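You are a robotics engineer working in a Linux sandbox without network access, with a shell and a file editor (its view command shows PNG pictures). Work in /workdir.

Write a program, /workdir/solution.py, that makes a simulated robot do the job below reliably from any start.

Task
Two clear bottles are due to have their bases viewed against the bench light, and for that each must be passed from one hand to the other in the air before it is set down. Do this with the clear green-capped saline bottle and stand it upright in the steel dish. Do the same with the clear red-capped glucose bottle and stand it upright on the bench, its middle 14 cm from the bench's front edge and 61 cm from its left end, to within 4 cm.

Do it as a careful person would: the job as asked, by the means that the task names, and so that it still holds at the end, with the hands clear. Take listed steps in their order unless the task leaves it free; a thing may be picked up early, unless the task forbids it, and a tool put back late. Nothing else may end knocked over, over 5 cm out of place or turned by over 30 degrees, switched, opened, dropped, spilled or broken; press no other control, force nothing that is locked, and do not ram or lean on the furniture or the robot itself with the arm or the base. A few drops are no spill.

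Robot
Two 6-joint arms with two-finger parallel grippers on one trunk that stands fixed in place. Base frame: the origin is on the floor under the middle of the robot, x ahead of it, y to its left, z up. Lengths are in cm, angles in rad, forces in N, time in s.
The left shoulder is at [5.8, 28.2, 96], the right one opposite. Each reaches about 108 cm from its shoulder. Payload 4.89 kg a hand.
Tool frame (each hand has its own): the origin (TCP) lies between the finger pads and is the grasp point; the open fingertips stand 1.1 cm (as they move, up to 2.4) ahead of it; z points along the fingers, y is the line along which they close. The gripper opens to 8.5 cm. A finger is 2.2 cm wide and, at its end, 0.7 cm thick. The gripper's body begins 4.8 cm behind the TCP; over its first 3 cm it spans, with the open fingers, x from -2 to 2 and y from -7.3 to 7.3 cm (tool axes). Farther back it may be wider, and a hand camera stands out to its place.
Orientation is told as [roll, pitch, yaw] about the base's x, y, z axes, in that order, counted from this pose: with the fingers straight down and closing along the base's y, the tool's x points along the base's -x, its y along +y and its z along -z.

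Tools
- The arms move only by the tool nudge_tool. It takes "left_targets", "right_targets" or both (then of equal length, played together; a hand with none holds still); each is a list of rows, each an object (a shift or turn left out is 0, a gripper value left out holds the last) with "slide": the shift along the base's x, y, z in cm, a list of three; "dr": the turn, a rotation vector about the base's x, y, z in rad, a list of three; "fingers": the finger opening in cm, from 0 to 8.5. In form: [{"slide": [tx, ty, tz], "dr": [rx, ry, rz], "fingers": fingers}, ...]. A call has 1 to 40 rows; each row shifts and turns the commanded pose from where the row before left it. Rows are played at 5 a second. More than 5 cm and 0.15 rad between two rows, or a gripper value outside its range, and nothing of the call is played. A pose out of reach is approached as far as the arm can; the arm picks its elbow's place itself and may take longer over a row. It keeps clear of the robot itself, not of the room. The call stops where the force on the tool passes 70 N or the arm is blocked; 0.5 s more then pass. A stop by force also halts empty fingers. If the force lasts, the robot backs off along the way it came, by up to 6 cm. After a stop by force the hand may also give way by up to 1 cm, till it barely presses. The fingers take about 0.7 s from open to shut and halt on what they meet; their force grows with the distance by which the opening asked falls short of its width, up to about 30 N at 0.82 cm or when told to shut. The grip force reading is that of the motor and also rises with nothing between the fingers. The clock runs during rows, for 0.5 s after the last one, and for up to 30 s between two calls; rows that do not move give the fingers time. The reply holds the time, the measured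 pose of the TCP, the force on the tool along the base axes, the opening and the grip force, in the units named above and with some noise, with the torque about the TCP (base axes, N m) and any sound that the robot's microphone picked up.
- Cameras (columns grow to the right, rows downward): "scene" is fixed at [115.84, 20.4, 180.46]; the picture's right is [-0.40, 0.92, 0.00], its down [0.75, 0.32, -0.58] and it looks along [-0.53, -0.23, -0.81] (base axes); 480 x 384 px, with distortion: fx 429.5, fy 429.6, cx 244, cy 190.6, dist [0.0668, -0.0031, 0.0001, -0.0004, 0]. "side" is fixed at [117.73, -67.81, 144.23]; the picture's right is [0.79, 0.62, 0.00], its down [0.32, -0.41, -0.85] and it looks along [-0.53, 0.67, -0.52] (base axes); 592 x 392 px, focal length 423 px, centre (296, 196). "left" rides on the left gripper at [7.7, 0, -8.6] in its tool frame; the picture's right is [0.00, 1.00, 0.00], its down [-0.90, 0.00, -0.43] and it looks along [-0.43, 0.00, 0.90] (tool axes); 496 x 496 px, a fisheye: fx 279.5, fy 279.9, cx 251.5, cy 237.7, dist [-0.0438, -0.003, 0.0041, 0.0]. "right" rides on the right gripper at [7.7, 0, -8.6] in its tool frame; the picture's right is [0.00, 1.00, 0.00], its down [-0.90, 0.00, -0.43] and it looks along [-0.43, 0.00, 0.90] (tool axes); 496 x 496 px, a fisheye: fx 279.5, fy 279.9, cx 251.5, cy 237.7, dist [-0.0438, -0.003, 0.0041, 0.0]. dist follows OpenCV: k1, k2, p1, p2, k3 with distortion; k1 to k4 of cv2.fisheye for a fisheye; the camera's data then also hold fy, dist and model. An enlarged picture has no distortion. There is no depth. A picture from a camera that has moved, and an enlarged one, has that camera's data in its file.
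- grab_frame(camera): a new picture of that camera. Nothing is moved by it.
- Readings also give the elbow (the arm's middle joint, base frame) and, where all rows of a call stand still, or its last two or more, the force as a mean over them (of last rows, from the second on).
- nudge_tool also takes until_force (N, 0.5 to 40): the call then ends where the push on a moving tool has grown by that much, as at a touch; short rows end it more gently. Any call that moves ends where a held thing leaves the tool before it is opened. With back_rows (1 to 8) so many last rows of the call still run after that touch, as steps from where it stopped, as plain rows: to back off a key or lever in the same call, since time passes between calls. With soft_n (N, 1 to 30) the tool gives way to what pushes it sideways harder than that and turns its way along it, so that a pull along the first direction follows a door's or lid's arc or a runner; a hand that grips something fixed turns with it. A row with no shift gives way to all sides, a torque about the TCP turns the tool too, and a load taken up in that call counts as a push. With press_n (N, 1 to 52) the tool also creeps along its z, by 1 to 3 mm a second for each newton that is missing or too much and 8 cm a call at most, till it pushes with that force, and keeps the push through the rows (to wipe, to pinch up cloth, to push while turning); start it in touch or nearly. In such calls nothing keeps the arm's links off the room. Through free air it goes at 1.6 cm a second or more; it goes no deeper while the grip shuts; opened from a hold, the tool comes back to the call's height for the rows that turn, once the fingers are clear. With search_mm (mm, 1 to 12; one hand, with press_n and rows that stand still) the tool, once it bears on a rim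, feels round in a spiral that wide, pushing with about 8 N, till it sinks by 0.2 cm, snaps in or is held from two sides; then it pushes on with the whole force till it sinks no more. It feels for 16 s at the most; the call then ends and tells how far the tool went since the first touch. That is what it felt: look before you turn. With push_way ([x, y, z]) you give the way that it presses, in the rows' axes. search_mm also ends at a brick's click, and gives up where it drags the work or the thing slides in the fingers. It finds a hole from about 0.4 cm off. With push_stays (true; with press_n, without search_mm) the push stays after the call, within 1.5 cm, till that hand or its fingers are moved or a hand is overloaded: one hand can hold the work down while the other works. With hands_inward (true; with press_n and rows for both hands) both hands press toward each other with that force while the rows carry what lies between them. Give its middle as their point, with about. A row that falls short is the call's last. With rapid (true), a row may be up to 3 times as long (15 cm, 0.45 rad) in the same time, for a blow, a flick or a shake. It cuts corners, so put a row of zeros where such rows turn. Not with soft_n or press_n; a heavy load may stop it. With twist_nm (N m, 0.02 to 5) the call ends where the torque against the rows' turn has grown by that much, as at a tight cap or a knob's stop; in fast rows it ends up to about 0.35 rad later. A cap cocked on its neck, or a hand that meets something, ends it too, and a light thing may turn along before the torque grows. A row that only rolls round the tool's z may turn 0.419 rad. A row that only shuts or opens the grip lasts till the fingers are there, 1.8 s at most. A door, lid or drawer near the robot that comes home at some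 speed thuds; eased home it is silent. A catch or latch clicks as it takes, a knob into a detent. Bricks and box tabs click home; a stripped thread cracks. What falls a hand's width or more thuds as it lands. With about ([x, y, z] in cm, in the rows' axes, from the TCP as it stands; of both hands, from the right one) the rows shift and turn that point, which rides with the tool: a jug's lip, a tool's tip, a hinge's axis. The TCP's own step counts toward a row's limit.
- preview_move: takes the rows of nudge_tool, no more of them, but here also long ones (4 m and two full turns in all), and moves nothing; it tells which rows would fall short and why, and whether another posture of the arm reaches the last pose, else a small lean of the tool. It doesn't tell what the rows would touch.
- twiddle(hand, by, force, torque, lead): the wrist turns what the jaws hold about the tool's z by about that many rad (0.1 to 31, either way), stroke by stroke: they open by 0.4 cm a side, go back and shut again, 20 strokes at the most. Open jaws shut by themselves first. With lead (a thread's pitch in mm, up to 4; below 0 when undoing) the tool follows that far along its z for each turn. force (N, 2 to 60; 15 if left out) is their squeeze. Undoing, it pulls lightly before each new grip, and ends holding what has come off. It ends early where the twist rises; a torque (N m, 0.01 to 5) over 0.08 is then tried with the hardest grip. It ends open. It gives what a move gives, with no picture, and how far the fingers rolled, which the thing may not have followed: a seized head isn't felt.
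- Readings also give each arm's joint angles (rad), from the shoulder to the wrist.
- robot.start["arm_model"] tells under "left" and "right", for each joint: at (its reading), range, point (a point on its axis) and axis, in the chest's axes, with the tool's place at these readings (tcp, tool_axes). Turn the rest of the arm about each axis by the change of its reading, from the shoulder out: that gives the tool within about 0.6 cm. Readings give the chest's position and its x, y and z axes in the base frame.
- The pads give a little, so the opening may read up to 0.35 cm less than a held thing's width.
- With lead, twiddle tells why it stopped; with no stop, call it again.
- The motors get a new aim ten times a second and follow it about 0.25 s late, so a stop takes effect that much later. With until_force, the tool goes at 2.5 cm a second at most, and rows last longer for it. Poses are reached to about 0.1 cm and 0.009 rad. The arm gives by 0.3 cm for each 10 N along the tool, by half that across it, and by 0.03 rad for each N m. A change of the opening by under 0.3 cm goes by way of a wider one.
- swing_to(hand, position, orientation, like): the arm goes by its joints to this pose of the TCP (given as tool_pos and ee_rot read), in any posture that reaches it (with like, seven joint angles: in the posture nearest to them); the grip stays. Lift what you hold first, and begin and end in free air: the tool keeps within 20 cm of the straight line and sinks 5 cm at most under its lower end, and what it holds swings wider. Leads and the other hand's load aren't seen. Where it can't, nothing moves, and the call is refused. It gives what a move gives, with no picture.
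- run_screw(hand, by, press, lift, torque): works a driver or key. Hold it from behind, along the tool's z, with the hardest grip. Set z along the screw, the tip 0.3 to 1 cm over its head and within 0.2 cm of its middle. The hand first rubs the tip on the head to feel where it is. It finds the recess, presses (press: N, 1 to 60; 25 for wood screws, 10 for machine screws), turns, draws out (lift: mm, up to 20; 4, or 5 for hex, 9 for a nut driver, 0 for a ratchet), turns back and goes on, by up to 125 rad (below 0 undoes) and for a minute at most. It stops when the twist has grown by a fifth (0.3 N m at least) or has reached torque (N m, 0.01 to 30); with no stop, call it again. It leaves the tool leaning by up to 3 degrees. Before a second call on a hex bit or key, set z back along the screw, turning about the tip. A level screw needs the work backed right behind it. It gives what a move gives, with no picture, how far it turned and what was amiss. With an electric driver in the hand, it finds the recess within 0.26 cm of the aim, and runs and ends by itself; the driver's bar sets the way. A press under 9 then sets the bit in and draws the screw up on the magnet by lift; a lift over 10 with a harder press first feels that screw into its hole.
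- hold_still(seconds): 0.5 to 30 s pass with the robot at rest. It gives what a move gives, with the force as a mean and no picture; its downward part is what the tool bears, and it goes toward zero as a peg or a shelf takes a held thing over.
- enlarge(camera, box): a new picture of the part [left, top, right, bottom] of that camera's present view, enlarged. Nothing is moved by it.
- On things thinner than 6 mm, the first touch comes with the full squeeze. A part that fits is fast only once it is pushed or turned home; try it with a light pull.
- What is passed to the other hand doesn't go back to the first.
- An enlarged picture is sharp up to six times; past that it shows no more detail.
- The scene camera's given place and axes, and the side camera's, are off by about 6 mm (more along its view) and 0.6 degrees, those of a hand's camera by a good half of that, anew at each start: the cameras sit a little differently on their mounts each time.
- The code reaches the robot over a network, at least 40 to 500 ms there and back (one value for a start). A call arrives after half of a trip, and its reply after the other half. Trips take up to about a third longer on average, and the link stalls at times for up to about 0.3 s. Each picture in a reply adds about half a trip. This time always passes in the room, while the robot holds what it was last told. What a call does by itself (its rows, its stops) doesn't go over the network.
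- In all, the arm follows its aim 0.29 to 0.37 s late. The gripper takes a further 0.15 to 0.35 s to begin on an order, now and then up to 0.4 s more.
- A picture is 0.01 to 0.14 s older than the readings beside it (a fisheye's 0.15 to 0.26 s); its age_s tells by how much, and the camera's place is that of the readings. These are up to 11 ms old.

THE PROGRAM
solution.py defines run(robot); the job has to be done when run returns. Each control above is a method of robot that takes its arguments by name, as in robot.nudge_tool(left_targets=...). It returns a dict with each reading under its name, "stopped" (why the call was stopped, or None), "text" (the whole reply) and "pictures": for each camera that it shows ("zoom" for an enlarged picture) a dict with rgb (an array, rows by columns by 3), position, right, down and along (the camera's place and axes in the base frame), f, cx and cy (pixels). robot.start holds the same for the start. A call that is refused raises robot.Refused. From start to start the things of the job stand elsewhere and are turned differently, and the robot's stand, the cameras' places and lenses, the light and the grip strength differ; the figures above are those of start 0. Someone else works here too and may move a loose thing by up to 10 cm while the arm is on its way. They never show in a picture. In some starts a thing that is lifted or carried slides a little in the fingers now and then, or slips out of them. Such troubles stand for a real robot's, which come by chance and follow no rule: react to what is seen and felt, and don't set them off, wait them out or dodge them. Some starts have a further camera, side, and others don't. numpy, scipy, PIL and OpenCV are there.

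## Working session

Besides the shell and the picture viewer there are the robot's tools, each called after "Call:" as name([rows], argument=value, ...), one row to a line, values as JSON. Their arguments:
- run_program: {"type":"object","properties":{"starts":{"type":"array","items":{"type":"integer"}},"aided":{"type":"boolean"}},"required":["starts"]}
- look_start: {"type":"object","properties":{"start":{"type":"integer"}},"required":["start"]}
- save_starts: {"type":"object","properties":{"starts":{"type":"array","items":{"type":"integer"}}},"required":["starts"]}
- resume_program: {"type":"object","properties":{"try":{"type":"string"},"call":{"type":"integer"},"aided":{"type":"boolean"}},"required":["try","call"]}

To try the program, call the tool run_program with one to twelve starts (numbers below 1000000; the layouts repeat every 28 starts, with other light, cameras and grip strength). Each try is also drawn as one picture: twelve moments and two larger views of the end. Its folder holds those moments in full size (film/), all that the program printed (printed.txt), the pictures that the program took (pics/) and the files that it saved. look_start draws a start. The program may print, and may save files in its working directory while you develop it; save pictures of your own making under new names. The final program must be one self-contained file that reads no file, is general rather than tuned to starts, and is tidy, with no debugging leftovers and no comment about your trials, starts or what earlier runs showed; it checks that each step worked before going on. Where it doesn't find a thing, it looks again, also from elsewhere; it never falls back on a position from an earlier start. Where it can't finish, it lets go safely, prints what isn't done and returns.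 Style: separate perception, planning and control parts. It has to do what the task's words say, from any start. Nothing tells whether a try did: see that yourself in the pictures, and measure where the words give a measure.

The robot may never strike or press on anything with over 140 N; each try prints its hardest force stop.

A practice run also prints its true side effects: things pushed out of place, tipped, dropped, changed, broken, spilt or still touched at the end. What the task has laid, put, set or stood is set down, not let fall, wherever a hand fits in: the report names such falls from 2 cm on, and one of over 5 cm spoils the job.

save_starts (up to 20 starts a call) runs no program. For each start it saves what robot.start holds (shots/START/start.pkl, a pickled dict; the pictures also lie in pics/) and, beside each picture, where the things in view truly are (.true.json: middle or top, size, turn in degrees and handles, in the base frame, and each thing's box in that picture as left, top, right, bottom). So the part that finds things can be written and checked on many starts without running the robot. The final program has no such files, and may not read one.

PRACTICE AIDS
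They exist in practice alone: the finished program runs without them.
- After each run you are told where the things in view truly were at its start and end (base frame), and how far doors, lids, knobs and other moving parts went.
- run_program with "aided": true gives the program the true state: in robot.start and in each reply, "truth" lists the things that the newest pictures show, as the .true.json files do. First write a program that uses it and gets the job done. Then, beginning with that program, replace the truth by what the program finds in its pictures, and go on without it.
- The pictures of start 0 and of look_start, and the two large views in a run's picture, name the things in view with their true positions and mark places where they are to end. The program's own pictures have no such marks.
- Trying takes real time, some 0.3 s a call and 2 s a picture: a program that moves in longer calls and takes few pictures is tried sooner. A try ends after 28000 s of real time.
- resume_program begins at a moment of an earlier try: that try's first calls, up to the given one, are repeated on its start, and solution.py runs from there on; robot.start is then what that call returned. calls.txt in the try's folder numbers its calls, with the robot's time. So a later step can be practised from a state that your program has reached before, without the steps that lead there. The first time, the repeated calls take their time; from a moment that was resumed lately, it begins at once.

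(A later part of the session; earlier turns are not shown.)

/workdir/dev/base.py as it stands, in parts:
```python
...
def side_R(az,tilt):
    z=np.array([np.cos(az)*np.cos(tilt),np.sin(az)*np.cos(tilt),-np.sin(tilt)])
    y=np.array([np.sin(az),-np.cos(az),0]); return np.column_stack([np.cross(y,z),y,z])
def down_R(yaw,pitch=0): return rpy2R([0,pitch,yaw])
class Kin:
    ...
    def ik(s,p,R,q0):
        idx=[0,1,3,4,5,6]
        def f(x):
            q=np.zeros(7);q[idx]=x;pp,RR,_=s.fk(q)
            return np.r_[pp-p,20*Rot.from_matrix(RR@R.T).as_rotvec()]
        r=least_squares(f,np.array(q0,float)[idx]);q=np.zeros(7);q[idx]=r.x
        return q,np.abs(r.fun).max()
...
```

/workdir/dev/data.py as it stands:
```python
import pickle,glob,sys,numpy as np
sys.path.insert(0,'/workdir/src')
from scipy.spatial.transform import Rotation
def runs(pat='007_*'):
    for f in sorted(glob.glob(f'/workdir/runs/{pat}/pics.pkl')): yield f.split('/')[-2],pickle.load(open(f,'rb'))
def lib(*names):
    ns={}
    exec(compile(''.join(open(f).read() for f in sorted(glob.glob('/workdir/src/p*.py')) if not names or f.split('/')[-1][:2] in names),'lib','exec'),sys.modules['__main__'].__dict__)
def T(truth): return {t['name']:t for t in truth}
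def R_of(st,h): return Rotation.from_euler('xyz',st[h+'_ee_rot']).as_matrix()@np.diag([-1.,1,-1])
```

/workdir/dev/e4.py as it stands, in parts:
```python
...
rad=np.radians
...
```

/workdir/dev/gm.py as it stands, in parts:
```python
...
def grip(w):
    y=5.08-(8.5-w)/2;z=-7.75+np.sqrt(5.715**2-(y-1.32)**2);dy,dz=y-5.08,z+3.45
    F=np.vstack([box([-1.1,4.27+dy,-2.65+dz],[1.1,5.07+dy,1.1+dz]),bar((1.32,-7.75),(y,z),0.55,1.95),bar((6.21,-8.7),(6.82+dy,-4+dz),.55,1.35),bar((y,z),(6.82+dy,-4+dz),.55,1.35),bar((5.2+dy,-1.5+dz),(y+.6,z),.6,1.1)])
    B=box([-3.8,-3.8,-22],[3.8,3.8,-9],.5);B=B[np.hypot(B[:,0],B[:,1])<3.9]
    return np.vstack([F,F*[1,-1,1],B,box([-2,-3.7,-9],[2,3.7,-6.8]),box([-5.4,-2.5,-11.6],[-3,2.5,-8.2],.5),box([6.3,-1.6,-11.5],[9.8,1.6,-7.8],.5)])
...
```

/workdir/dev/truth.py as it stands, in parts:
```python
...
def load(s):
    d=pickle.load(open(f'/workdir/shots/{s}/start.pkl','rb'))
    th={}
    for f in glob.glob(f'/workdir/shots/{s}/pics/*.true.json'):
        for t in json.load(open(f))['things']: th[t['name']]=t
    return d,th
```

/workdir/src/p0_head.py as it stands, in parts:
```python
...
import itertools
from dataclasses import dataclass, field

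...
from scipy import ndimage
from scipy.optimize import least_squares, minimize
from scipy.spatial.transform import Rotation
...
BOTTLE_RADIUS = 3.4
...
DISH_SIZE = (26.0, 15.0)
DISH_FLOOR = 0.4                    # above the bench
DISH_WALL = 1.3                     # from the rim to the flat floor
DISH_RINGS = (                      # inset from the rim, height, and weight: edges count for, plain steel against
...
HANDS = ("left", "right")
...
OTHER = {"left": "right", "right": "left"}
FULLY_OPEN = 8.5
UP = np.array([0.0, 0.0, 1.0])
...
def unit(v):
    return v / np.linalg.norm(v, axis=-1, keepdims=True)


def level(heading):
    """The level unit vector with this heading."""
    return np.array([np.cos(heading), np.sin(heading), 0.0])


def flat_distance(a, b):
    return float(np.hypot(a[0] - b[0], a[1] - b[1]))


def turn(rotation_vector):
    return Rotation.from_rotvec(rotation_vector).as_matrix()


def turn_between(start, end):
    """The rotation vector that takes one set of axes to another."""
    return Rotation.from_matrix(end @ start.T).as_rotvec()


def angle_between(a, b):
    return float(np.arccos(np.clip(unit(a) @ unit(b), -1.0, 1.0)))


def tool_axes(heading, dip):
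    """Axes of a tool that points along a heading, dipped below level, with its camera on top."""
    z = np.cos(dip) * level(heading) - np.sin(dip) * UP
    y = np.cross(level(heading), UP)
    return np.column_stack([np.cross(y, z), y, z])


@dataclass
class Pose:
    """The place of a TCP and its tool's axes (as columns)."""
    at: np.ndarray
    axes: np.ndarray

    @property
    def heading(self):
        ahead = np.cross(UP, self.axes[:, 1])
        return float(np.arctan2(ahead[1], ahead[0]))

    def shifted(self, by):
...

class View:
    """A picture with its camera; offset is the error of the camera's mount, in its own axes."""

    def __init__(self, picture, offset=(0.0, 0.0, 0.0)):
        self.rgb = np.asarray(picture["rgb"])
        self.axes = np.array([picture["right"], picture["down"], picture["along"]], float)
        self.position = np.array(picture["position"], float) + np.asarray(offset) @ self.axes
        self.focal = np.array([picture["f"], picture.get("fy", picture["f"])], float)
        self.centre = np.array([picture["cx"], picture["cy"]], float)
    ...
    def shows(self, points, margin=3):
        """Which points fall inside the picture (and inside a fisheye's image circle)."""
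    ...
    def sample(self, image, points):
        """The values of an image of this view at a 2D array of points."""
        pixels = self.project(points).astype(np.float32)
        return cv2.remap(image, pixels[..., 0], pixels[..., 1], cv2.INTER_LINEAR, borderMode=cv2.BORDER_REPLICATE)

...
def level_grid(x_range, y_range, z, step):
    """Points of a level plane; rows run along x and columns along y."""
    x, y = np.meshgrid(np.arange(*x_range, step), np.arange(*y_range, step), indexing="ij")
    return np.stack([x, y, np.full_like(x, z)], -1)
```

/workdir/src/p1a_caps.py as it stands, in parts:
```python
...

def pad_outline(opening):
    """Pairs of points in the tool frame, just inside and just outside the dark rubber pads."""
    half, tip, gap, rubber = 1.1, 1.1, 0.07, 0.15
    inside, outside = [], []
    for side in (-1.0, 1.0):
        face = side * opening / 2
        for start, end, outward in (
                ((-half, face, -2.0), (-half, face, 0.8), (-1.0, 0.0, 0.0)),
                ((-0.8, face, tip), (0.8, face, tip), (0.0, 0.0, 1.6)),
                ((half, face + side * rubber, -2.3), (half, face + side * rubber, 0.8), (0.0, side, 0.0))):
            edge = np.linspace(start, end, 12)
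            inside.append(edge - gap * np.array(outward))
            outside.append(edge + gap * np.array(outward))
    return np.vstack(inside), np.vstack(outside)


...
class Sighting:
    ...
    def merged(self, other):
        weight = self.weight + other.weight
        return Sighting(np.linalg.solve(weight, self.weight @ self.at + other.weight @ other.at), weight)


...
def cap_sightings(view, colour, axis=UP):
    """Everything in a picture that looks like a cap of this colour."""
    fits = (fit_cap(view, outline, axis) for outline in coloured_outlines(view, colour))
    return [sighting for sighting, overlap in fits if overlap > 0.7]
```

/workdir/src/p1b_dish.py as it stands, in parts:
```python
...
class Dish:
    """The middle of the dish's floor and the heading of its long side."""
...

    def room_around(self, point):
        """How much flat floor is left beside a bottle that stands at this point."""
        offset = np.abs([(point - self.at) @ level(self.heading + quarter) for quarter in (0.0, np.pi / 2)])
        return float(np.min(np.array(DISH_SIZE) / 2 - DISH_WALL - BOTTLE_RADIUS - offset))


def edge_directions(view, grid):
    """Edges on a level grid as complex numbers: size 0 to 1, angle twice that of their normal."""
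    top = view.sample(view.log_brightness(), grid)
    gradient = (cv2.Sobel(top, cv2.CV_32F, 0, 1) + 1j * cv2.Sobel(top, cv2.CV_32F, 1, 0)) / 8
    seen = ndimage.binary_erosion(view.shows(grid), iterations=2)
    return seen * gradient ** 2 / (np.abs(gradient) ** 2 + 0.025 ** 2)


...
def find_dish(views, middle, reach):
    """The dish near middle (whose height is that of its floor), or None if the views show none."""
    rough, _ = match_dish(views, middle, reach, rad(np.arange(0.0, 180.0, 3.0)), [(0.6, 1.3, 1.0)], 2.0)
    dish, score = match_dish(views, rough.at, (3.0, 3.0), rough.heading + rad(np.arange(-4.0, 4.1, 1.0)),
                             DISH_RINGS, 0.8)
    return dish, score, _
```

```bash
cd /workdir; python3 - <<'E'
s=open('src/p1b_dish.py').read()
s=s.replace("    return dish, score, _\n","    return dish if score > 0.4 else None\n")
open('src/p1b_dish.py','w').write(s)
E
cat > src/p1c_bench.py <<'E'


@dataclass
class Bench:
    """The front left corner of the bench's top, and the heading that leads from its front edge inward."""
    corner: np.ndarray
    heading: float

    @property
    def height(self):
        return float(self.corner[2])

    def point(self, from_front, from_left, above=0.0):
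        return self.corner + from_front * level(self.heading) + from_left * level(self.heading - np.pi / 2) + above * UP

    def from_edges(self, point):
        """How far a point is from the front edge and from the left end."""
        offset = point - self.corner
        return np.array([offset @ level(self.heading), offset @ level(self.heading - np.pi / 2)])


def corner_in_view(view):
    """Direction and heading of the corner where grey steel ends against the coloured floor, or None."""
    rgb = cv2.GaussianBlur(view.rgb.astype(np.float32), (0, 0), 0.8)
    saturation = np.ptp(rgb, axis=2) / (rgb.max(axis=2) + 10.0)
    step, gap, front, end = 0.2, 2, 150, 100
    square = level_grid((-35.0, 55.0), (-45.0, 45.0), -36.0, step)
    best, best_score = None, 0.0
    for heading in rad(np.arange(-12.0, 12.1, 0.5)):
        grid = view.position + square @ turn(heading * UP).T
        top = view.sample(saturation, grid)
        seen = ndimage.minimum_filter(view.shows(grid), 2 * gap + 1)
        steps = [seen * np.tanh((np.roll(top, shift, axis) - np.roll(top, -shift, axis)) / 0.25)
                 for shift, axis in ((gap, 0), (-gap, 1))]
        along_front = cv2.blur(steps[0], (front, 1), anchor=(front - 1, 0))
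        along_end = cv2.blur(steps[1], (1, end), anchor=(0, 0))
        score = np.sqrt(np.maximum(along_front, 0) * np.maximum(along_end, 0))
        index = np.unravel_index(np.argmax(score), score.shape)
        if score[index] > best_score:
            best, best_score = (unit(grid[index] - view.position), heading), score[index]
    return best, best_score


def meeting_point(origins, directions):
    """The point nearest to some rays, and its greatest distance from them."""
    across = [np.eye(3) - np.outer(d, d) for d in directions]
    point = np.linalg.solve(sum(across), sum(m @ o for m, o in zip(across, origins)))
    return point, max(np.linalg.norm(m @ (point - o)) for m, o in zip(across, origins))
E
cat > /tmp/m10.py <<'E'
import sys,time; sys.path.insert(0,'dev')
from data import *; from mont import mont
lib('p0','p1')
np.set_printoptions(precision=2,suppress=True,linewidth=200)
offs=pickle.load(open('/tmp/offs.pkl','rb'))
for n,P in runs():
  b=T(P['home_right'][1])['steel bench']['top']; c=np.array([b[0]-43.5,b[1]+90.5,90]); out=[];O=[];D=[]
  for k in ('b68','b76','b84'):
    v=View(P[k][0],offs[n,'left']); t=time.time();(d,hd),s=corner_in_view(v);t=time.time()-t
    p=v.position+d*(90-v.position[2])/d[2]; out.append(f'{(p-c)[:2]} {np.degrees(hd):.1f} s{s:.2f}')
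    if np.linalg.norm(p-c)<2: O.append(v.position);D.append(d)
  m=meeting_point(O,D) if len(O)>1 else (c*np.nan,0)
  print(n[4:],c,*out,m[0]-c,round(m[1],2),round(t,1))
E
python3 /tmp/m10.py
```

```text
start1 [65. 90. 90.] [-0.05  0.06] 0.0 s0.27 [0.05 0.03] 0.0 s0.71 [-0.2  -0.04] 0.5 s0.69 [-0.04 -0.02  0.21] 0.14 3.2
start10 [65. 95. 90.] [ 32.73 -71.  ] -6.0 s0.27 [-0.06 -0.05] 0.0 s0.70 [0.09 0.22] -0.5 s0.71 [-0.13  0.34 -1.31] 0.1 3.9
start11 [65. 95. 90.] [ 32.52 -71.18] -6.5 s0.30 [-0.29 -0.33] 0.5 s0.65 [-0.04  0.03] 0.0 s0.70 [-0.34  0.16 -1.58] 0.15 3.5
start12 [70. 95. 90.] [ 29.47 -74.72] -11.5 s0.26 [-0.22  0.08] 0.0 s0.72 [-0.17  0.05] 0.0 s0.73 [-0.19  0.04  0.14] 0.02 2.8
start13 [70. 90. 90.] [ 33.7  -65.93] -5.0 s0.30 [0.01 0.07] -0.5 s0.70 [-0.05  0.21] -0.5 s0.68 [-0.02  0.19 -0.68] 0.02 3.0
start14 [65. 95. 90.] [37.96 -9.49] 0.5 s0.25 [-0.31  0.31] 0.5 s0.70 [-0.15  0.54] 0.0 s0.72 [-0.35  0.63 -1.03] 0.1 3.6
start16 [ 60. 100.  90.] [ 30.78 -34.09] 12.0 s0.20 [ 37.37 -10.52] 1.0 s0.25 [ 0.03 -0.05] 0.0 s0.71 [nan nan nan] 0 3.7
start18 [ 70. 100.  90.] [-28.22 -73.83] 1.5 s0.24 [-0.17 -0.18] 0.0 s0.30 [-0.43 -0.09] 0.5 s0.75 [-0.3   0.04 -0.58] 0.13 3.3
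start21 [65. 95. 90.] [ 34.13 -69.46] -3.5 s0.28 [ 0.04 -0.05] 0.0 s0.65 [-0.05  0.12] 0.0 s0.69 [-0.1   0.21 -0.88] 0.04 3.1
start25 [65. 95. 90.] [ 37.09 -10.12] 2.0 s0.26 [-0.15 -0.13] 0.0 s0.71 [-0.23  0.13] 0.0 s0.71 [-0.34  0.24 -1.32] 0.03 3.3
start6 [65. 95. 90.] [-21.61 -69.85] 3.5 s0.26 [-0.04  0.38] 0.0 s0.66 [-0.05  0.37] 0.0 s0.70 [-0.04  0.36  0.06] 0.01 3.7
start9 [ 70. 100.  90.] [ 29.59 -77.75] -10.0 s0.23 [-0.34 -0.08] 0.0 s0.27 [-0.41  0.  ] 0.0 s0.75 [-0.37  0.1  -0.42] 0.03 3.8
```

```bash
cd /workdir/dev; cat > /tmp/m11.py <<'E'
import sys; sys.path.insert(0,'/workdir/dev')
from gm import *; from truth import load
np.set_printoptions(precision=2,suppress=True)
G={w:grip(w) for w in (3.7,6.2,6.8,8.5)}
for daz in (90,100,110,120):
    out=[]
    for slide in (0,1,2,3,4):
        m=9
        for wh,wl,back,gb in ((6.2,6.8,0,0),(6.2,6.8,2,0),(6.2,6.8,4,0),(3.7,8.5,0,0),(3.7,8.5,0,3)):
            A=G[wh]@side_R(0,np.radians(15)).T+[-back,0,8.1-slide];a=np.radians(daz)
            B=G[wl]@side_R(a,np.radians(8)).T-gb*side_R(a,np.radians(8))[:,2]
            m=min(m,cKDTree(A).query(B)[0].min())
        out.append(f'{slide}:{m:.2f}')
    print(daz,out)
d,th=load(0);K=Kin(d['arm_model']['left'])
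for p in ((69,84,120),(54,86,120),(66,96,120),(60,98,120),(54,100,120),(76,80,120),(48,92,120),(72,70,120)):
    q,e=K.ik(p,down_R(np.radians(-90)),[-.6,.4,0,1,1.3,1.57,-1]);print(p,q,round(e,2))
E
python3 /tmp/m11.py; cat /workdir/runs/007_start25/calls.txt | head -40; ls /workdir/runs/007_start25/pics | head -8
```

```text
90 ['0:0.88', '1:0.95', '2:1.03', '3:1.04', '4:0.11']
100 ['0:1.98', '1:2.07', '2:2.08', '3:1.09', '4:0.10']
110 ['0:2.24', '1:2.38', '2:2.16', '3:1.17', '4:0.24']
120 ['0:2.20', '1:2.34', '2:2.20', '3:1.27', '4:0.28']
(69, 84, 120) [-0.77  0.77  0.    0.34  1.1   1.57 -2.34] 0.0
(54, 86, 120) [-0.95  0.37  0.    0.98  1.35  1.57 -2.52] 0.0
(66, 96, 120) [-0.9   0.96  0.    0.    1.03  1.56 -2.47] 1.03
(60, 98, 120) [-0.98  0.94  0.    0.    0.96  1.57 -2.55] 0.2
(54, 100, 120) [-1.06  0.74  0.    0.38  1.13  1.57 -2.63] 0.0
(76, 80, 120) [-0.67  0.95  0.    0.    1.    1.56 -2.24] 0.86
(48, 92, 120) [-1.08  0.38  0.    0.97  1.35  1.57 -2.65] 0.0
(72, 70, 120) [-0.59  0.58  0.    0.66  1.24  1.57 -2.16] 0.0
1 4.2 s nudge_tool
2 4.6 s grab_frame
3 6.4 s nudge_tool
4 6.8 s grab_frame
5 8.7 s nudge_tool
6 9.1 s grab_frame
7 14.0 s swing_to
8 17.8 s nudge_tool
9 21.5 s swing_to
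10 22.0 s grab_frame
11 22.6 s grab_frame
12 23.2 s grab_frame
13 27.2 s nudge_tool
14 27.7 s grab_frame
15 29.9 s nudge_tool
16 30.2 s grab_frame
17 32.8 s nudge_tool
18 35.4 s nudge_tool
19 35.9 s grab_frame
20 38.0 s nudge_tool
21 39.7 s nudge_tool
22 40.1 s grab_frame
23 40.7 s grab_frame
24 43.5 s nudge_tool
25 45.5 s nudge_tool
26 47.2 s nudge_tool
27 47.6 s grab_frame
28 49.6 s nudge_tool
29 50.1 s grab_frame
30 52.5 s nudge_tool
31 55.1 s nudge_tool
32 55.6 s grab_frame
33 57.9 s nudge_tool
34 59.5 s nudge_tool
35 59.9 s grab_frame
36 61.7 s nudge_tool
37 64.3 s nudge_tool
38 64.8 s grab_frame
39 69.5 s nudge_tool
40 70.0 s grab_frame
000_left.json
000_left.png
000_right.json
000_right.png
000_scene.json
000_scene.png
000_side.json
000_side.png
```

```bash
cd /workdir; python3 - <<'E'
s=open('src/p0_head.py').read()
a=s.index('def level(heading)'); b=s.index('class View:')
s=s[:a]+'''def level(heading):
    """Level unit vectors with these headings."""
    return np.stack([np.cos(heading), np.sin(heading), np.zeros_like(heading)], axis=-1)


def heading_to(start, end):
    return float(np.arctan2(end[1] - start[1], end[0] - start[0]))


def flat_distance(a, b):
    return np.linalg.norm(np.asarray(a)[..., :2] - np.asarray(b)[..., :2], axis=-1)


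def turn(rotation_vector):
    return Rotation.from_rotvec(rotation_vector).as_matrix()


def turn_between(start, end):
    """The rotation vector that takes one set of axes to another."""
    return Rotation.from_matrix(end @ start.T).as_rotvec()


def waypoint(at, heading, dip):
    """A hand's pose as five numbers: its TCP, the heading of its fingers, and their dip below level."""
    return np.array([*at, heading, dip], float)


def tool_axes(waypoints):
    """The tool's axes (as columns) at waypoints. Its camera is on top and its fingers close level."""
    ahead, dip = level(waypoints[..., 3]), waypoints[..., 4:]
    z = np.cos(dip) * ahead - np.sin(dip) * UP
    y = np.cross(ahead, UP)
    return np.stack([np.cross(y, z), y, z], axis=-1)


def shifted(point, back=0.0, up=0.0):
    """A waypoint drawn back against its heading, and raised."""
    return point + waypoint(up * UP - back * level(point[3]), 0.0, 0.0)


@dataclass
class Pose:
    """The measured place of a TCP and its tool's axes (as columns)."""
    at: np.ndarray
    axes: np.ndarray

    def waypoint(self):
        ahead = np.cross(UP, self.axes[:, 1])
        heading = np.arctan2(ahead[1], ahead[0])
        heading += 2 * np.pi * (heading < rad(-150))
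        return waypoint(self.at, heading, np.arctan2(-self.axes[2, 2], self.axes[:, 2] @ ahead))

    def to_base(self, points):
        return self.at + np.asarray(points) @ self.axes.T

    def to_tool(self, points):
        return (np.asarray(points) - self.at) @ self.axes


'''+s[b:]
s=s.replace("from scipy.optimize import least_squares, minimize","from scipy.optimize import least_squares").replace("import dataclass, field","import dataclass")
open('src/p0_head.py','w').write(s)

s=open('src/p1a_caps.py').read()
s+='''

def locate_cap(views, colour, guess):
    """The cap near a guess on which the views agree best, and the sightings of it by camera; or None."""
    seen = {camera: [s for s in cap_sightings(view, colour) if s.gap(guess) < GATE] for camera, view in views.items()}
    best, best_score = None, -np.inf
    for first, sightings in seen.items():
        for seed in sightings:
            cap, used, score = guess.merged(seed), {first: seed}, GATE - seed.gap(guess)
            for camera in [c for c in seen if c != first and seen[c]]:
                nearest = min(seen[camera], key=cap.gap)
                if cap.gap(nearest) < GATE:
                    score += GATE - cap.gap(nearest)
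                    cap, used[camera] = cap.merged(nearest), nearest
            if score > best_score:
                best, best_score = (cap.at, used), score
    return best
'''
s=s.replace('''def pad_outline(opening):''','''GATE = 4.0                          # standard deviations within which two sightings are of one thing


def pad_outline(opening):''')
open('src/p1a_caps.py','w').write(s)

s=open('src/p1c_bench.py').read()
s=s[:s.index('    def point(self')]+'''    @property
    def axes(self):
        """Rows: inward from the front edge, along it from the left end, and up."""
        return np.array([level(self.heading), level(self.heading - np.pi / 2), UP])

    def point(self, from_front, from_left, above=0.0):
        return self.corner + np.array([from_front, from_left, above]) @ self.axes

    def measure(self, points):
        """How far points are from the front edge, from the left end, and above the top."""
        return (points - self.corner) @ self.axes.T


def corner_in_view(view):
    """Direction and heading of the corner where grey steel ends against the coloured floor, or None."""
    rgb = cv2.GaussianBlur(view.rgb.astype(np.float32), (0, 0), 0.8)
    saturation = np.ptp(rgb, axis=2) / (rgb.max(axis=2) + 10.0)
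    step, gap, front_cells, end_cells = 0.25, 2, 120, 80
    square = level_grid((-25.0, 45.0), (-45.0, 30.0), -36.0, step)

    def match(heading):
        grid = view.position + square @ turn(heading * UP).T
        top = view.sample(saturation, grid)
        seen = ndimage.minimum_filter(view.shows(grid), 2 * gap + 1)
        front, end = (seen * np.tanh((np.roll(top, shift, axis) - np.roll(top, -shift, axis)) / 0.25)
                      for shift, axis in ((gap, 0), (-gap, 1)))
        front = cv2.blur(front, (front_cells, 1), anchor=(front_cells - 1, 0), borderType=cv2.BORDER_CONSTANT)
        end = cv2.blur(end, (1, end_cells), anchor=(0, 0), borderType=cv2.BORDER_CONSTANT)
        score = np.sqrt(np.maximum(front, 0) * np.maximum(end, 0))
        index = np.unravel_index(np.argmax(score), score.shape)
        return float(score[index]), heading, tuple(grid[index])

    _, heading, _ = max(map(match, rad(np.arange(-12.0, 12.1, 2.0))))
    score, heading, corner = max(map(match, heading + rad(np.arange(-1.2, 1.3, 0.4))))
    return (unit(corner - view.position), heading) if score > 0.45 else None


def bench_from_corners(corners):
    """The bench from two (camera position, direction, heading) of its corner, or None if they don't meet."""
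    across = [np.eye(3) - np.outer(direction, direction) for _, direction, _ in corners]
    origins = [origin for origin, _, _ in corners]
    corner = np.linalg.solve(sum(across), sum(m @ o for m, o in zip(across, origins)))
    miss = max(np.linalg.norm(m @ (corner - o)) for m, o in zip(across, origins))
    if miss > 0.8 or not 10.0 < origins[0][2] - corner[2] < 70.0:
        return None
    return Bench(corner, float(np.mean([heading for _, _, heading in corners])))
'''
open('src/p1c_bench.py','w').write(s)
E
cat > src/p2_plan.py <<'E'


# ======================================================================================
# Planning
# ======================================================================================

@dataclass(frozen=True)
class Grip:
    """A way to hold a bottle: the TCP's height over its base, the dip, and the opening before and in the hold."""
    height: float
    dip: float
    opening: float
    width: float

    def at(self, foot, heading):
        return waypoint(foot + self.height * UP, heading, self.dip)


BY_BODY = Grip(height=6.9, dip=rad(8), opening=FULLY_OPEN, width=6.7)
BY_CAP = Grip(height=14.9, dip=rad(15), opening=6.2, width=3.7)

PASS_HEIGHT = 7.0                   # of the bottle's base over the bench
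CARRY_HEIGHT = 4.5
PASS_ANGLE = rad(108)               # between the two hands' headings
FAR_LOOK, NEAR_LOOK, BACK_OFF = 16.0, 8.5, 12.0     # distances from a bottle
LEAST_MARGIN, EASY_MARGIN = 0.3, 4.0

HOME = {"left": waypoint((52, 42, 112), rad(-25), rad(25)), "right": waypoint((52, -28, 112), 0.0, rad(25))}
POSTURE = {"left": (0.0, -0.11, 0.0, 1.87, -0.09, -1.5, 0.08), "right": (0.3, -0.11, 0.0, 1.87, -0.09, -1.86, 0.08)}

# Balls (x, y, z, radius) that fill the open hand, in its tool frame, and a bottle, from its foot.
HAND_BALLS = np.array(
    [(x, side * y, z, r) for side in (-1, 1) for x, y, z, r in (
        (0, 4.7, 0.3, 1.3), (0, 5.2, -2.0, 1.6), (0, 5.5, -4.5, 2.0), (0, 4.7, -7.5, 2.4), (-3.4, 1.2, -9.9, 2.3))]
    + [(0, 0, -11, 4.2), (0, 0, -15, 4.2), (0, 0, -19, 4.5), (8, 0, -9.7, 2.8), (0, 0, -24.2, 5.8)])
BOTTLE_BALLS = np.array([(0, 0, z, r) for z, r in ((3, 3.6), (6, 3.6), (9, 3.6), (12, 3.0), (14.6, 2.3))])

# Boxes to stay out of, as low and high corners in the bench's measures (from front, from left, above).
BENCH_TOP = ((0, 0, -100), (100, 200, 0))
EQUIPMENT = ((27, 0, 0), (100, 200, 20))
CONTROL_PANEL = ((-10, 153, 33), (100, 200, 100))
FREE_STRIP = (7.0, 20.0)            # from the front edge: where a bottle may be carried or passed


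def bottle_balls(foot):
    return BOTTLE_BALLS + np.append(foot, 0.0)


def box_distance(points, low, high):
    beyond = np.maximum(np.array(low) - points, points - np.array(high))
    return np.linalg.norm(np.maximum(beyond, 0), axis=-1) + np.minimum(beyond.max(axis=-1), 0)


def risk(margins):
    """A cost, in cm of detour, for passing so near to things or to the arm's limits."""
    return np.maximum(EASY_MARGIN - margins, 0) ** 2 + 1000.0 * (margins < LEAST_MARGIN)


class Arm:
    """The kinematics of one arm in its working posture, for many poses at once."""

    def __init__(self, start, hand):
        model, chest, chest_axes = start["arm_model"][hand], start["chest position"], np.array(start["chest axes"])
        self.zero, self.range = np.array(model["at"]), np.array(model["range"])
        self.points = np.array(model["point"]) @ chest_axes + chest
        self.directions = np.array(model["axis"]) @ chest_axes
        self.tcp = np.array(model["tcp"]) @ chest_axes + chest
        self.tool = (np.array(model["tool_axes"]) @ chest_axes).T
        self.moving = self.range[:, 1] > self.range[:, 0]
        self.posture = np.array(POSTURE[hand])

    def forward(self, joints):
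        """The TCP, the tool's axes, and each joint's point and direction."""
        rotation, shift = np.tile(np.eye(3), (len(joints), 1, 1)), np.zeros((len(joints), 3))
        points, directions = [], []
        for point, direction, angles in zip(self.points, self.directions, (joints - self.zero).T):
            points.append(rotation @ point + shift)
            directions.append(rotation @ direction)
            rotation = rotation @ turn(np.outer(angles, direction))
            shift = points[-1] - rotation @ point
        return rotation @ self.tcp + shift, rotation @ self.tool, np.stack(points, 1), np.stack(directions, 1)

    def solve(self, waypoints):
        """Joint angles for waypoints, and the margin of reach at each (below 0: out of reach)."""
        axes, lever = tool_axes(waypoints), 20.0
        joints = np.tile(self.posture, (len(waypoints), 1))
        for _ in range(12):
            tcp, tool, points, directions = self.forward(joints)
            error = np.hstack([waypoints[:, :3] - tcp, lever / 2 * np.cross(tool, axes, axis=1).sum(axis=2)])
            rates = np.concatenate([np.cross(directions, tcp[:, None] - points), lever * directions], axis=2)
            step = (rates @ np.linalg.solve(rates.transpose(0, 2, 1) @ rates + 0.5 * np.eye(6), error[..., None]))[..., 0]
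            step /= np.maximum(1.0, np.abs(step).max(axis=1, keepdims=True) / 0.5)
            joints = np.clip(joints + step, *self.range.T)
        miss = np.linalg.norm(error, axis=1)
        to_limit = np.minimum(joints - self.range[:, 0], self.range[:, 1] - joints)[:, self.moving].min(axis=1)
        return joints, np.where(miss > 0.2, -miss, 10.0 * to_limit)

    def balls(self, joints):
        """Balls (n by m by 4) that fill the forearm, the wrist and the hand."""
        tcp, tool, points, _ = self.forward(joints)
        elbow, wrist, knuckle = points[:, 3], points[:, 4], points[:, 5]
        links = np.concatenate([np.linspace(elbow, wrist, 7, axis=1), np.linspace(wrist, knuckle, 3, axis=1)], axis=1)
        centres = np.concatenate([links, tcp[:, None] + HAND_BALLS[:, :3] @ tool.transpose(0, 2, 1)], axis=1)
        radii = np.concatenate([np.full(links.shape[1], 6.0), HAND_BALLS[:, 3]])
        return np.concatenate([centres, np.broadcast_to(radii[:, None], (*centres.shape[:2], 1))], axis=2)


@dataclass
class Space:
    """What one arm has to keep clear of: the bench, the dish, and balls for bottles and the other arm."""
    arm: Arm
    bench: Bench
    dish: Dish
    obstacles: np.ndarray

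    def with_bottle(self, foot):
        return Space(self.arm, self.bench, self.dish, np.vstack([self.obstacles, bottle_balls(foot)]))

    def clearance(self, balls, boxes):
        measures = self.bench.measure(balls[..., :3])
        gaps = [box_distance(measures, *box) for box in boxes]
        gaps += [np.linalg.norm(balls[..., :3] - ball[:3], axis=-1) - ball[3] for ball in self.obstacles]
        return (np.min(gaps, axis=0) - balls[..., 3]).min(axis=-1)

    def margins(self, waypoints, grip=None):
        """The least of clearance and reach at each waypoint, also for a bottle held with this grip."""
        flat = waypoints.reshape(-1, 5)
        joints, reach = self.arm.solve(flat)
        balls = self.arm.balls(joints)
        least = [reach, self.clearance(balls, (EQUIPMENT, CONTROL_PANEL)),
                 2.0 + (box_distance(self.bench.measure(balls[..., :3]), *BENCH_TOP) - balls[..., 3]).min(axis=1),
                 1.0 + (self.dish.distance(balls[..., :3]) - balls[..., 3]).min(axis=1)]
        if grip:
            feet = np.pad(flat[:, :3] - grip.height * UP, ((0, 0), (0, 1)))
            least.append(self.clearance(feet[:, None] + BOTTLE_BALLS, (EQUIPMENT,)))
        return np.min(least, axis=0).reshape(waypoints.shape[:-1])

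    def risk_along(self, starts, ends, grip=None, samples=5):
        """The worst risk on straight ways, their starts left out."""
        ways = np.linspace(*np.broadcast_arrays(starts, ends), samples + 1)[1:]
        return risk(self.margins(ways, grip)).max(axis=0)


class NoWay(Exception):
    """No safe way was found for a step."""


def cheapest(costs, what):
    index = np.unravel_index(np.argmin(costs), np.shape(costs))
    if costs[index] >= 1000.0:
        raise NoWay(f"no safe way to {what}")
    return index if len(index) > 1 else index[0]


def plan_route(space, start, end, grip=None):
    """Waypoints to the end: straight, or by one detour. A held bottle stays low and over the free strip."""
    samples = int(np.clip(np.linalg.norm(end[:3] - start[:3]) / 3.0 + 5.0 * abs(end[3] - start[3]), 3, 16))
    straight = space.risk_along(start, end, grip, samples)
    if straight <= risk(space.margins(np.array([start, end]), grip)).max() + 1.0 < 1000.0:
        return [end]
    middle = space.bench.measure((start[:3] + end[:3]) / 2)
    fronts, rises = (np.linspace(*FREE_STRIP, 4), (0.0,)) if grip else ((-18.0, -10.0, 0.0, 8.0), (0.0, 10.0, 20.0))
    vias = np.array([waypoint(space.bench.point(front, middle[1] + aside, middle[2] + rise), heading, end[4])
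                     for front, aside, rise in itertools.product(fronts, (-12.0, 0.0, 12.0), rises)
                     for heading in (start[3], (start[3] + end[3]) / 2, end[3])])
    detours = (np.linalg.norm(vias[:, :3] - start[:3], axis=1) + np.linalg.norm(vias[:, :3] - end[:3], axis=1)
               - np.linalg.norm(end[:3] - start[:3]))
    risks = np.maximum(space.risk_along(start, vias, grip, samples), space.risk_along(vias, end, grip, samples))
    best = cheapest(np.append(0.1 * detours + 0.5 + risks, straight), "move the hand there")
    return [end] if best == len(vias) else [vias[best], end]


def plan_heading(space, foot, grip):
    """The best heading for a hand to go in to a bottle at this foot, and to draw back from it."""
    outward = heading_to(space.arm.points[0], foot)
    turns = rad(np.arange(-50.0, 50.1, 5.0))
    holds = np.array([grip.at(foot, outward + by) for by in turns])
    costs = (space.risk_along(np.array([shifted(hold, FAR_LOOK + 2.0, 4.0) for hold in holds]), holds, samples=6)
             + risk(space.margins(np.array([shifted(hold, up=PASS_HEIGHT) for hold in holds]))) + 2.0 * np.abs(turns))
    return outward + turns[cheapest(costs, "reach the bottle's place")]


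def plan_pass(giving, taking, hold, goal):
    """Where the giver, now at hold, offers the bottle, and the heading on which the taker comes in."""
    bench, here = giving.bench, giving.bench.measure(hold[:3])
    feet = np.array([bench.point(front, here[1] + aside, PASS_HEIGHT) for front, aside in itertools.product(
        np.append(np.linspace(*FREE_STRIP, 4), np.clip(here[0], *FREE_STRIP)), np.arange(-20.0, 20.1, 4.0))])
    side = np.sign(giving.arm.points[0, 1])
    headings = -side * rad(np.arange(24.0, 84.1, 10.0))
    offers = np.array([[BY_BODY.at(foot, heading) for heading in headings] for foot in feet])
    takes = np.array([[BY_CAP.at(foot, heading + side * PASS_ANGLE) for heading in headings] for foot in feet])

    def drawn_back(points):
        return points - np.pad(BACK_OFF * level(points[..., 3]), ((0, 0), (0, 0), (0, 2)))

    costs = (giving.risk_along(hold, offers, BY_BODY, 4) + giving.risk_along(offers, drawn_back(offers), samples=2)
             + taking.risk_along(drawn_back(takes), takes, samples=2) + 1.5 * np.abs(headings + side * PASS_ANGLE / 2))
    over_dish = np.maximum(BOTTLE_RADIUS + 3.0 - giving.dish.distance(feet - PASS_HEIGHT * UP), 0)
    costs += (0.3 * flat_distance(feet, hold) + 0.1 * flat_distance(feet, goal) + 2.0 * over_dish)[:, None]
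    best = cheapest(costs, "pass the bottle")
    return offers[best], takes[best][3]
E
python3 - <<'E'
s=open('/workdir/src/p1b_dish.py').read()
a=s.index('    def room_around'); b=s.index('def edge_directions')
s=s[:a]+'''    def beyond_rim(self, points):
        """How far points lie outside the rim, lengthwise and crosswise."""
        sides = level(self.heading + np.array([0.0, np.pi / 2]))
        return np.abs((points - self.at) @ sides.T) - np.array(DISH_SIZE) / 2

    def room_around(self, foot):
        """How much flat floor is left beside a bottle that stands here."""
        return float(-self.beyond_rim(foot).max() - DISH_WALL - BOTTLE_RADIUS)

    def distance(self, points):
        above = points[..., 2:] - (self.at[2] - DISH_FLOOR + DISH_RIM)
        return np.linalg.norm(np.maximum(np.concatenate([self.beyond_rim(points), above], axis=-1), 0), axis=-1)


'''+s[b:]
open('/workdir/src/p1b_dish.py','w').write(s)
s=open('/workdir/src/p0_head.py').read()
s=s.replace("DISH_FLOOR = 0.4                    # above the bench\n","DISH_RIM, DISH_FLOOR = 2.0, 0.4     # above the bench\n")
open('/workdir/src/p0_head.py','w').write(s)
E
cat > /tmp/m12.py <<'E'
import sys,time; sys.path.insert(0,'dev')
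from data import *; from truth import load
lib('p0','p1','p2')
np.set_printoptions(precision=1,suppress=True,linewidth=220)
deg=np.degrees
for s in range(28):
    d,th=load(s); b=th['steel bench']['top']; bench=Bench(np.array([b[0]-43.5,b[1]+90.5,90]),0.)
    dd=th['steel dish']; dish=Dish(np.r_[dd['centre'][:2],90.4],rad(dd['yaw']+90))
    A={h:Arm(d,h) for h in HANDS}; feet={n:np.r_[th[n+' bottle']['centre'][:2],90.] for n in('saline','glucose')}
    homeb={h:A[h].balls(A[h].solve(HOME[h][None])[0])[0] for h in HANDS}
    line=f'{s}';t=time.time()
    for n,o,g,goal in (('saline','glucose','left',dish.at),('glucose','saline','right',bench.point(14,61))):
      try:
        r=OTHER[g]; ob=bottle_balls(feet[o])
        sp=Space(A[g],bench,dish,np.vstack([ob,homeb[r]])); hd=plan_heading(sp,feet[n],BY_BODY); hold=BY_BODY.at(feet[n],hd)
        rt=plan_route(sp.with_bottle(feet[n]),HOME[g],shifted(hold,FAR_LOOK,4))
        G=Space(A[g],bench,dish,ob);R=Space(A[r],bench,dish,ob)
        off,th_=plan_pass(G,R,shifted(hold,up=7),goal); take=BY_CAP.at(off[:3]-6.9*UP,th_)
        sp2=Space(A[r],bench,dish,np.vstack([ob,homeb[g]])); h2=plan_heading(sp2,goal,BY_CAP); put=BY_CAP.at(goal,h2)
        rt2=plan_route(sp2,take,shifted(put,up=4.5),BY_CAP)
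        line+=f' | h{deg(hd):.0f} m{sp.margins(hold):.1f} r{len(rt)} pass d{(off[:3]-feet[n])[:2]} h{deg(off[3]):.0f} m{G.margins(off,BY_BODY):.1f}/{R.margins(take):.1f} put h{deg(h2):.0f} m{sp2.margins(put):.1f} r{len(rt2)}'
        feet[n]=goal
      except NoWay as e: line+=' | '+str(e)
    print(line,f'{time.time()-t:.1f}s')
E
python3 /tmp/m12.py
```

```text
0 | h-34 m4.6 r1 pass d[0. 0.] h-54 m7.1/8.9 put h13 m8.6 r1 | h39 m4.6 r1 pass d[ 0. -0.] h54 m9.1/7.9 put h-6 m10.9 r1 0.5s
1 | h-35 m4.6 r1 pass d[0. 0.] h-54 m6.1/8.4 put h-11 m5.6 r1 | h35 m4.6 r1 pass d[0. 0.] h54 m6.3/6.5 put h-10 m10.6 r1 0.5s
2 | h-30 m4.2 r1 pass d[ 0. -4.] h-44 m6.8/5.7 put h6 m7.2 r1 | h38 m4.6 r1 pass d[0. 0.] h54 m11.6/8.8 put h-10 m10.6 r1 0.5s
3 | h-33 m4.7 r1 pass d[0. 0.] h-54 m9.0/9.4 put h-7 m4.8 r1 | h42 m4.6 r1 pass d[ 0. -0.] h54 m8.1/7.2 put h-2 m11.2 r1 0.5s
4 | h-35 m4.6 r1 pass d[ 0. -0.] h-44 m6.4/7.3 put h1 m4.7 r1 | h39 m4.6 r1 pass d[0. 0.] h54 m11.2/8.6 put h-6 m10.9 r1 0.5s
5 | h-22 m4.2 r1 pass d[ 0. -4.] h-44 m6.9/6.6 put h-19 m5.2 r1 | h37 m4.6 r1 pass d[ 0. -0.] h54 m10.1/9.3 put h-11 m10.5 r1 0.5s
6 | h-34 m4.6 r1 pass d[0. 0.] h-54 m7.1/9.1 put h-14 m4.5 r1 | h40 m4.6 r1 pass d[0. 0.] h54 m9.7/8.0 put h-6 m10.9 r1 0.4s
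7 | h-31 m4.3 r1 pass d[ 0. -0.] h-44 m6.5/3.9 put h1 m5.1 r1 | h38 m4.6 r1 pass d[ 0. -0.] h54 m7.5/7.3 put h-6 m10.9 r1 0.4s
8 | h-32 m4.6 r1 pass d[0. 0.] h-44 m7.4/5.2 put h7 m3.9 r1 | h36 m4.6 r1 pass d[0. 0.] h54 m6.9/7.1 put h-6 m10.9 r1 0.5s
9 | h-29 m4.6 r1 pass d[0. 0.] h-44 m7.3/3.5 put h15 m6.1 r1 | h38 m4.6 r1 pass d[ 0. -0.] h54 m3.2/6.2 put h-2 m11.2 r1 0.7s
10 | h-32 m4.6 r1 pass d[ 0. -0.] h-44 m5.1/6.4 put h2 m5.0 r1 | h37 m4.6 r1 pass d[0. 0.] h54 m5.2/5.5 put h-6 m10.9 r1 0.8s
11 | h-34 m4.6 r1 pass d[ 0. -0.] h-54 m7.7/7.9 put h11 m6.3 r1 | h38 m4.6 r1 pass d[0. 0.] h54 m5.3/5.6 put h-6 m10.9 r1 0.8s
12 | h-34 m4.6 r1 pass d[ 0. -0.] h-44 m7.4/6.3 put h-5 m5.5 r1 | h38 m4.6 r1 pass d[0. 0.] h54 m9.1/7.9 put h-6 m10.9 r1 0.7s
13 | h-35 m4.6 r1 pass d[0. 0.] h-44 m6.5/5.2 put h8 m9.7 r1 | h34 m4.6 r1 pass d[ 0. -0.] h54 m8.6/7.7 put h-9 m10.6 r1 0.7s
14 | h-32 m4.6 r1 pass d[ 0. -0.] h-44 m4.4/6.3 put h-20 m5.1 r1 | h36 m4.6 r1 pass d[0. 0.] h54 m5.5/5.8 put h-6 m10.9 r1 0.7s
15 | h-36 m4.6 r1 pass d[0. 0.] h-54 m7.0/9.2 put h14 m7.5 r1 | h39 m4.6 r1 pass d[0. 0.] h54 m6.0/6.3 put h-7 m10.9 r1 0.7s
16 | h-34 m4.6 r1 pass d[ 0. -0.] h-44 m6.3/8.6 put h17 m5.3 r1 | h44 m4.6 r1 pass d[ 0. -0.] h54 m10.2/8.3 put h-3 m10.9 r1 0.7s
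17 | h-30 m3.8 r1 pass d[ 0. -0.] h-44 m7.0/4.2 put h6 m7.3 r1 | h35 m4.6 r1 pass d[0. 0.] h54 m9.3/7.8 put h-9 m10.6 r1 0.7s
18 | h-29 m4.6 r1 pass d[0. 0.] h-54 m7.0/7.5 put h-14 m5.8 r1 | h38 m4.6 r1 pass d[-3.8  0. ] h54 m5.7/6.7 put h-2 m11.2 r1 0.7s
19 | h-29 m4.4 r1 pass d[-5.  0.] h-44 m6.6/6.3 put h10 m10.9 r1 | h35 m4.6 r1 pass d[0. 0.] h54 m8.5/8.2 put h-9 m10.6 r1 0.7s
20 | h-38 m4.6 r1 pass d[0. 0.] h-44 m5.7/7.1 put h9 m9.2 r1 | h36 m4.6 r1 pass d[ 0. -0.] h54 m7.4/7.6 put h-11 m10.5 r1 0.7s
21 | h-32 m3.7 r1 pass d[-3.5 -4. ] h-54 m6.1/6.3 put h-21 m4.2 r1 | h38 m4.6 r1 pass d[ 0. -0.] h54 m6.7/6.9 put h-6 m10.9 r1 0.7s
22 | h-37 m4.6 r1 pass d[0. 0.] h-54 m6.8/9.6 put h-7 m4.4 r1 | h40 m4.6 r1 pass d[ 0. -0.] h54 m10.1/8.8 put h-7 m10.9 r1 0.7s
23 | h-29 m4.6 r1 pass d[0. 0.] h-44 m6.4/6.5 put h7 m5.0 r1 | h40 m4.6 r1 pass d[ 0. -0.] h54 m6.0/6.8 put h-2 m11.2 r1 0.7s
24 | h-34 m4.6 r1 pass d[0. 0.] h-54 m8.3/8.6 put h2 m4.9 r1 | h38 m4.6 r1 pass d[0. 0.] h54 m5.9/6.2 put h-6 m10.9 r1 0.7s
25 | h-32 m4.6 r1 pass d[0. 0.] h-44 m6.9/6.3 put h-34 m5.0 r1 | h38 m4.6 r1 pass d[ 0. -0.] h54 m7.0/7.2 put h-6 m10.9 r1 0.7s
26 | h-35 m4.6 r1 pass d[ 0. -0.] h-54 m6.8/7.5 put h-19 m5.1 r1 | h34 m4.6 r1 pass d[0. 0.] h54 m3.8/4.1 put h-10 m10.6 r1 0.7s
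27 | h-31 m4.6 r1 pass d[-4.  0.] h-44 m5.8/5.8 put h10 m6.9 r1 | h36 m4.6 r1 pass d[ 0. -0.] h54 m7.6/7.3 put h-6 m10.9 r1 0.7s
```

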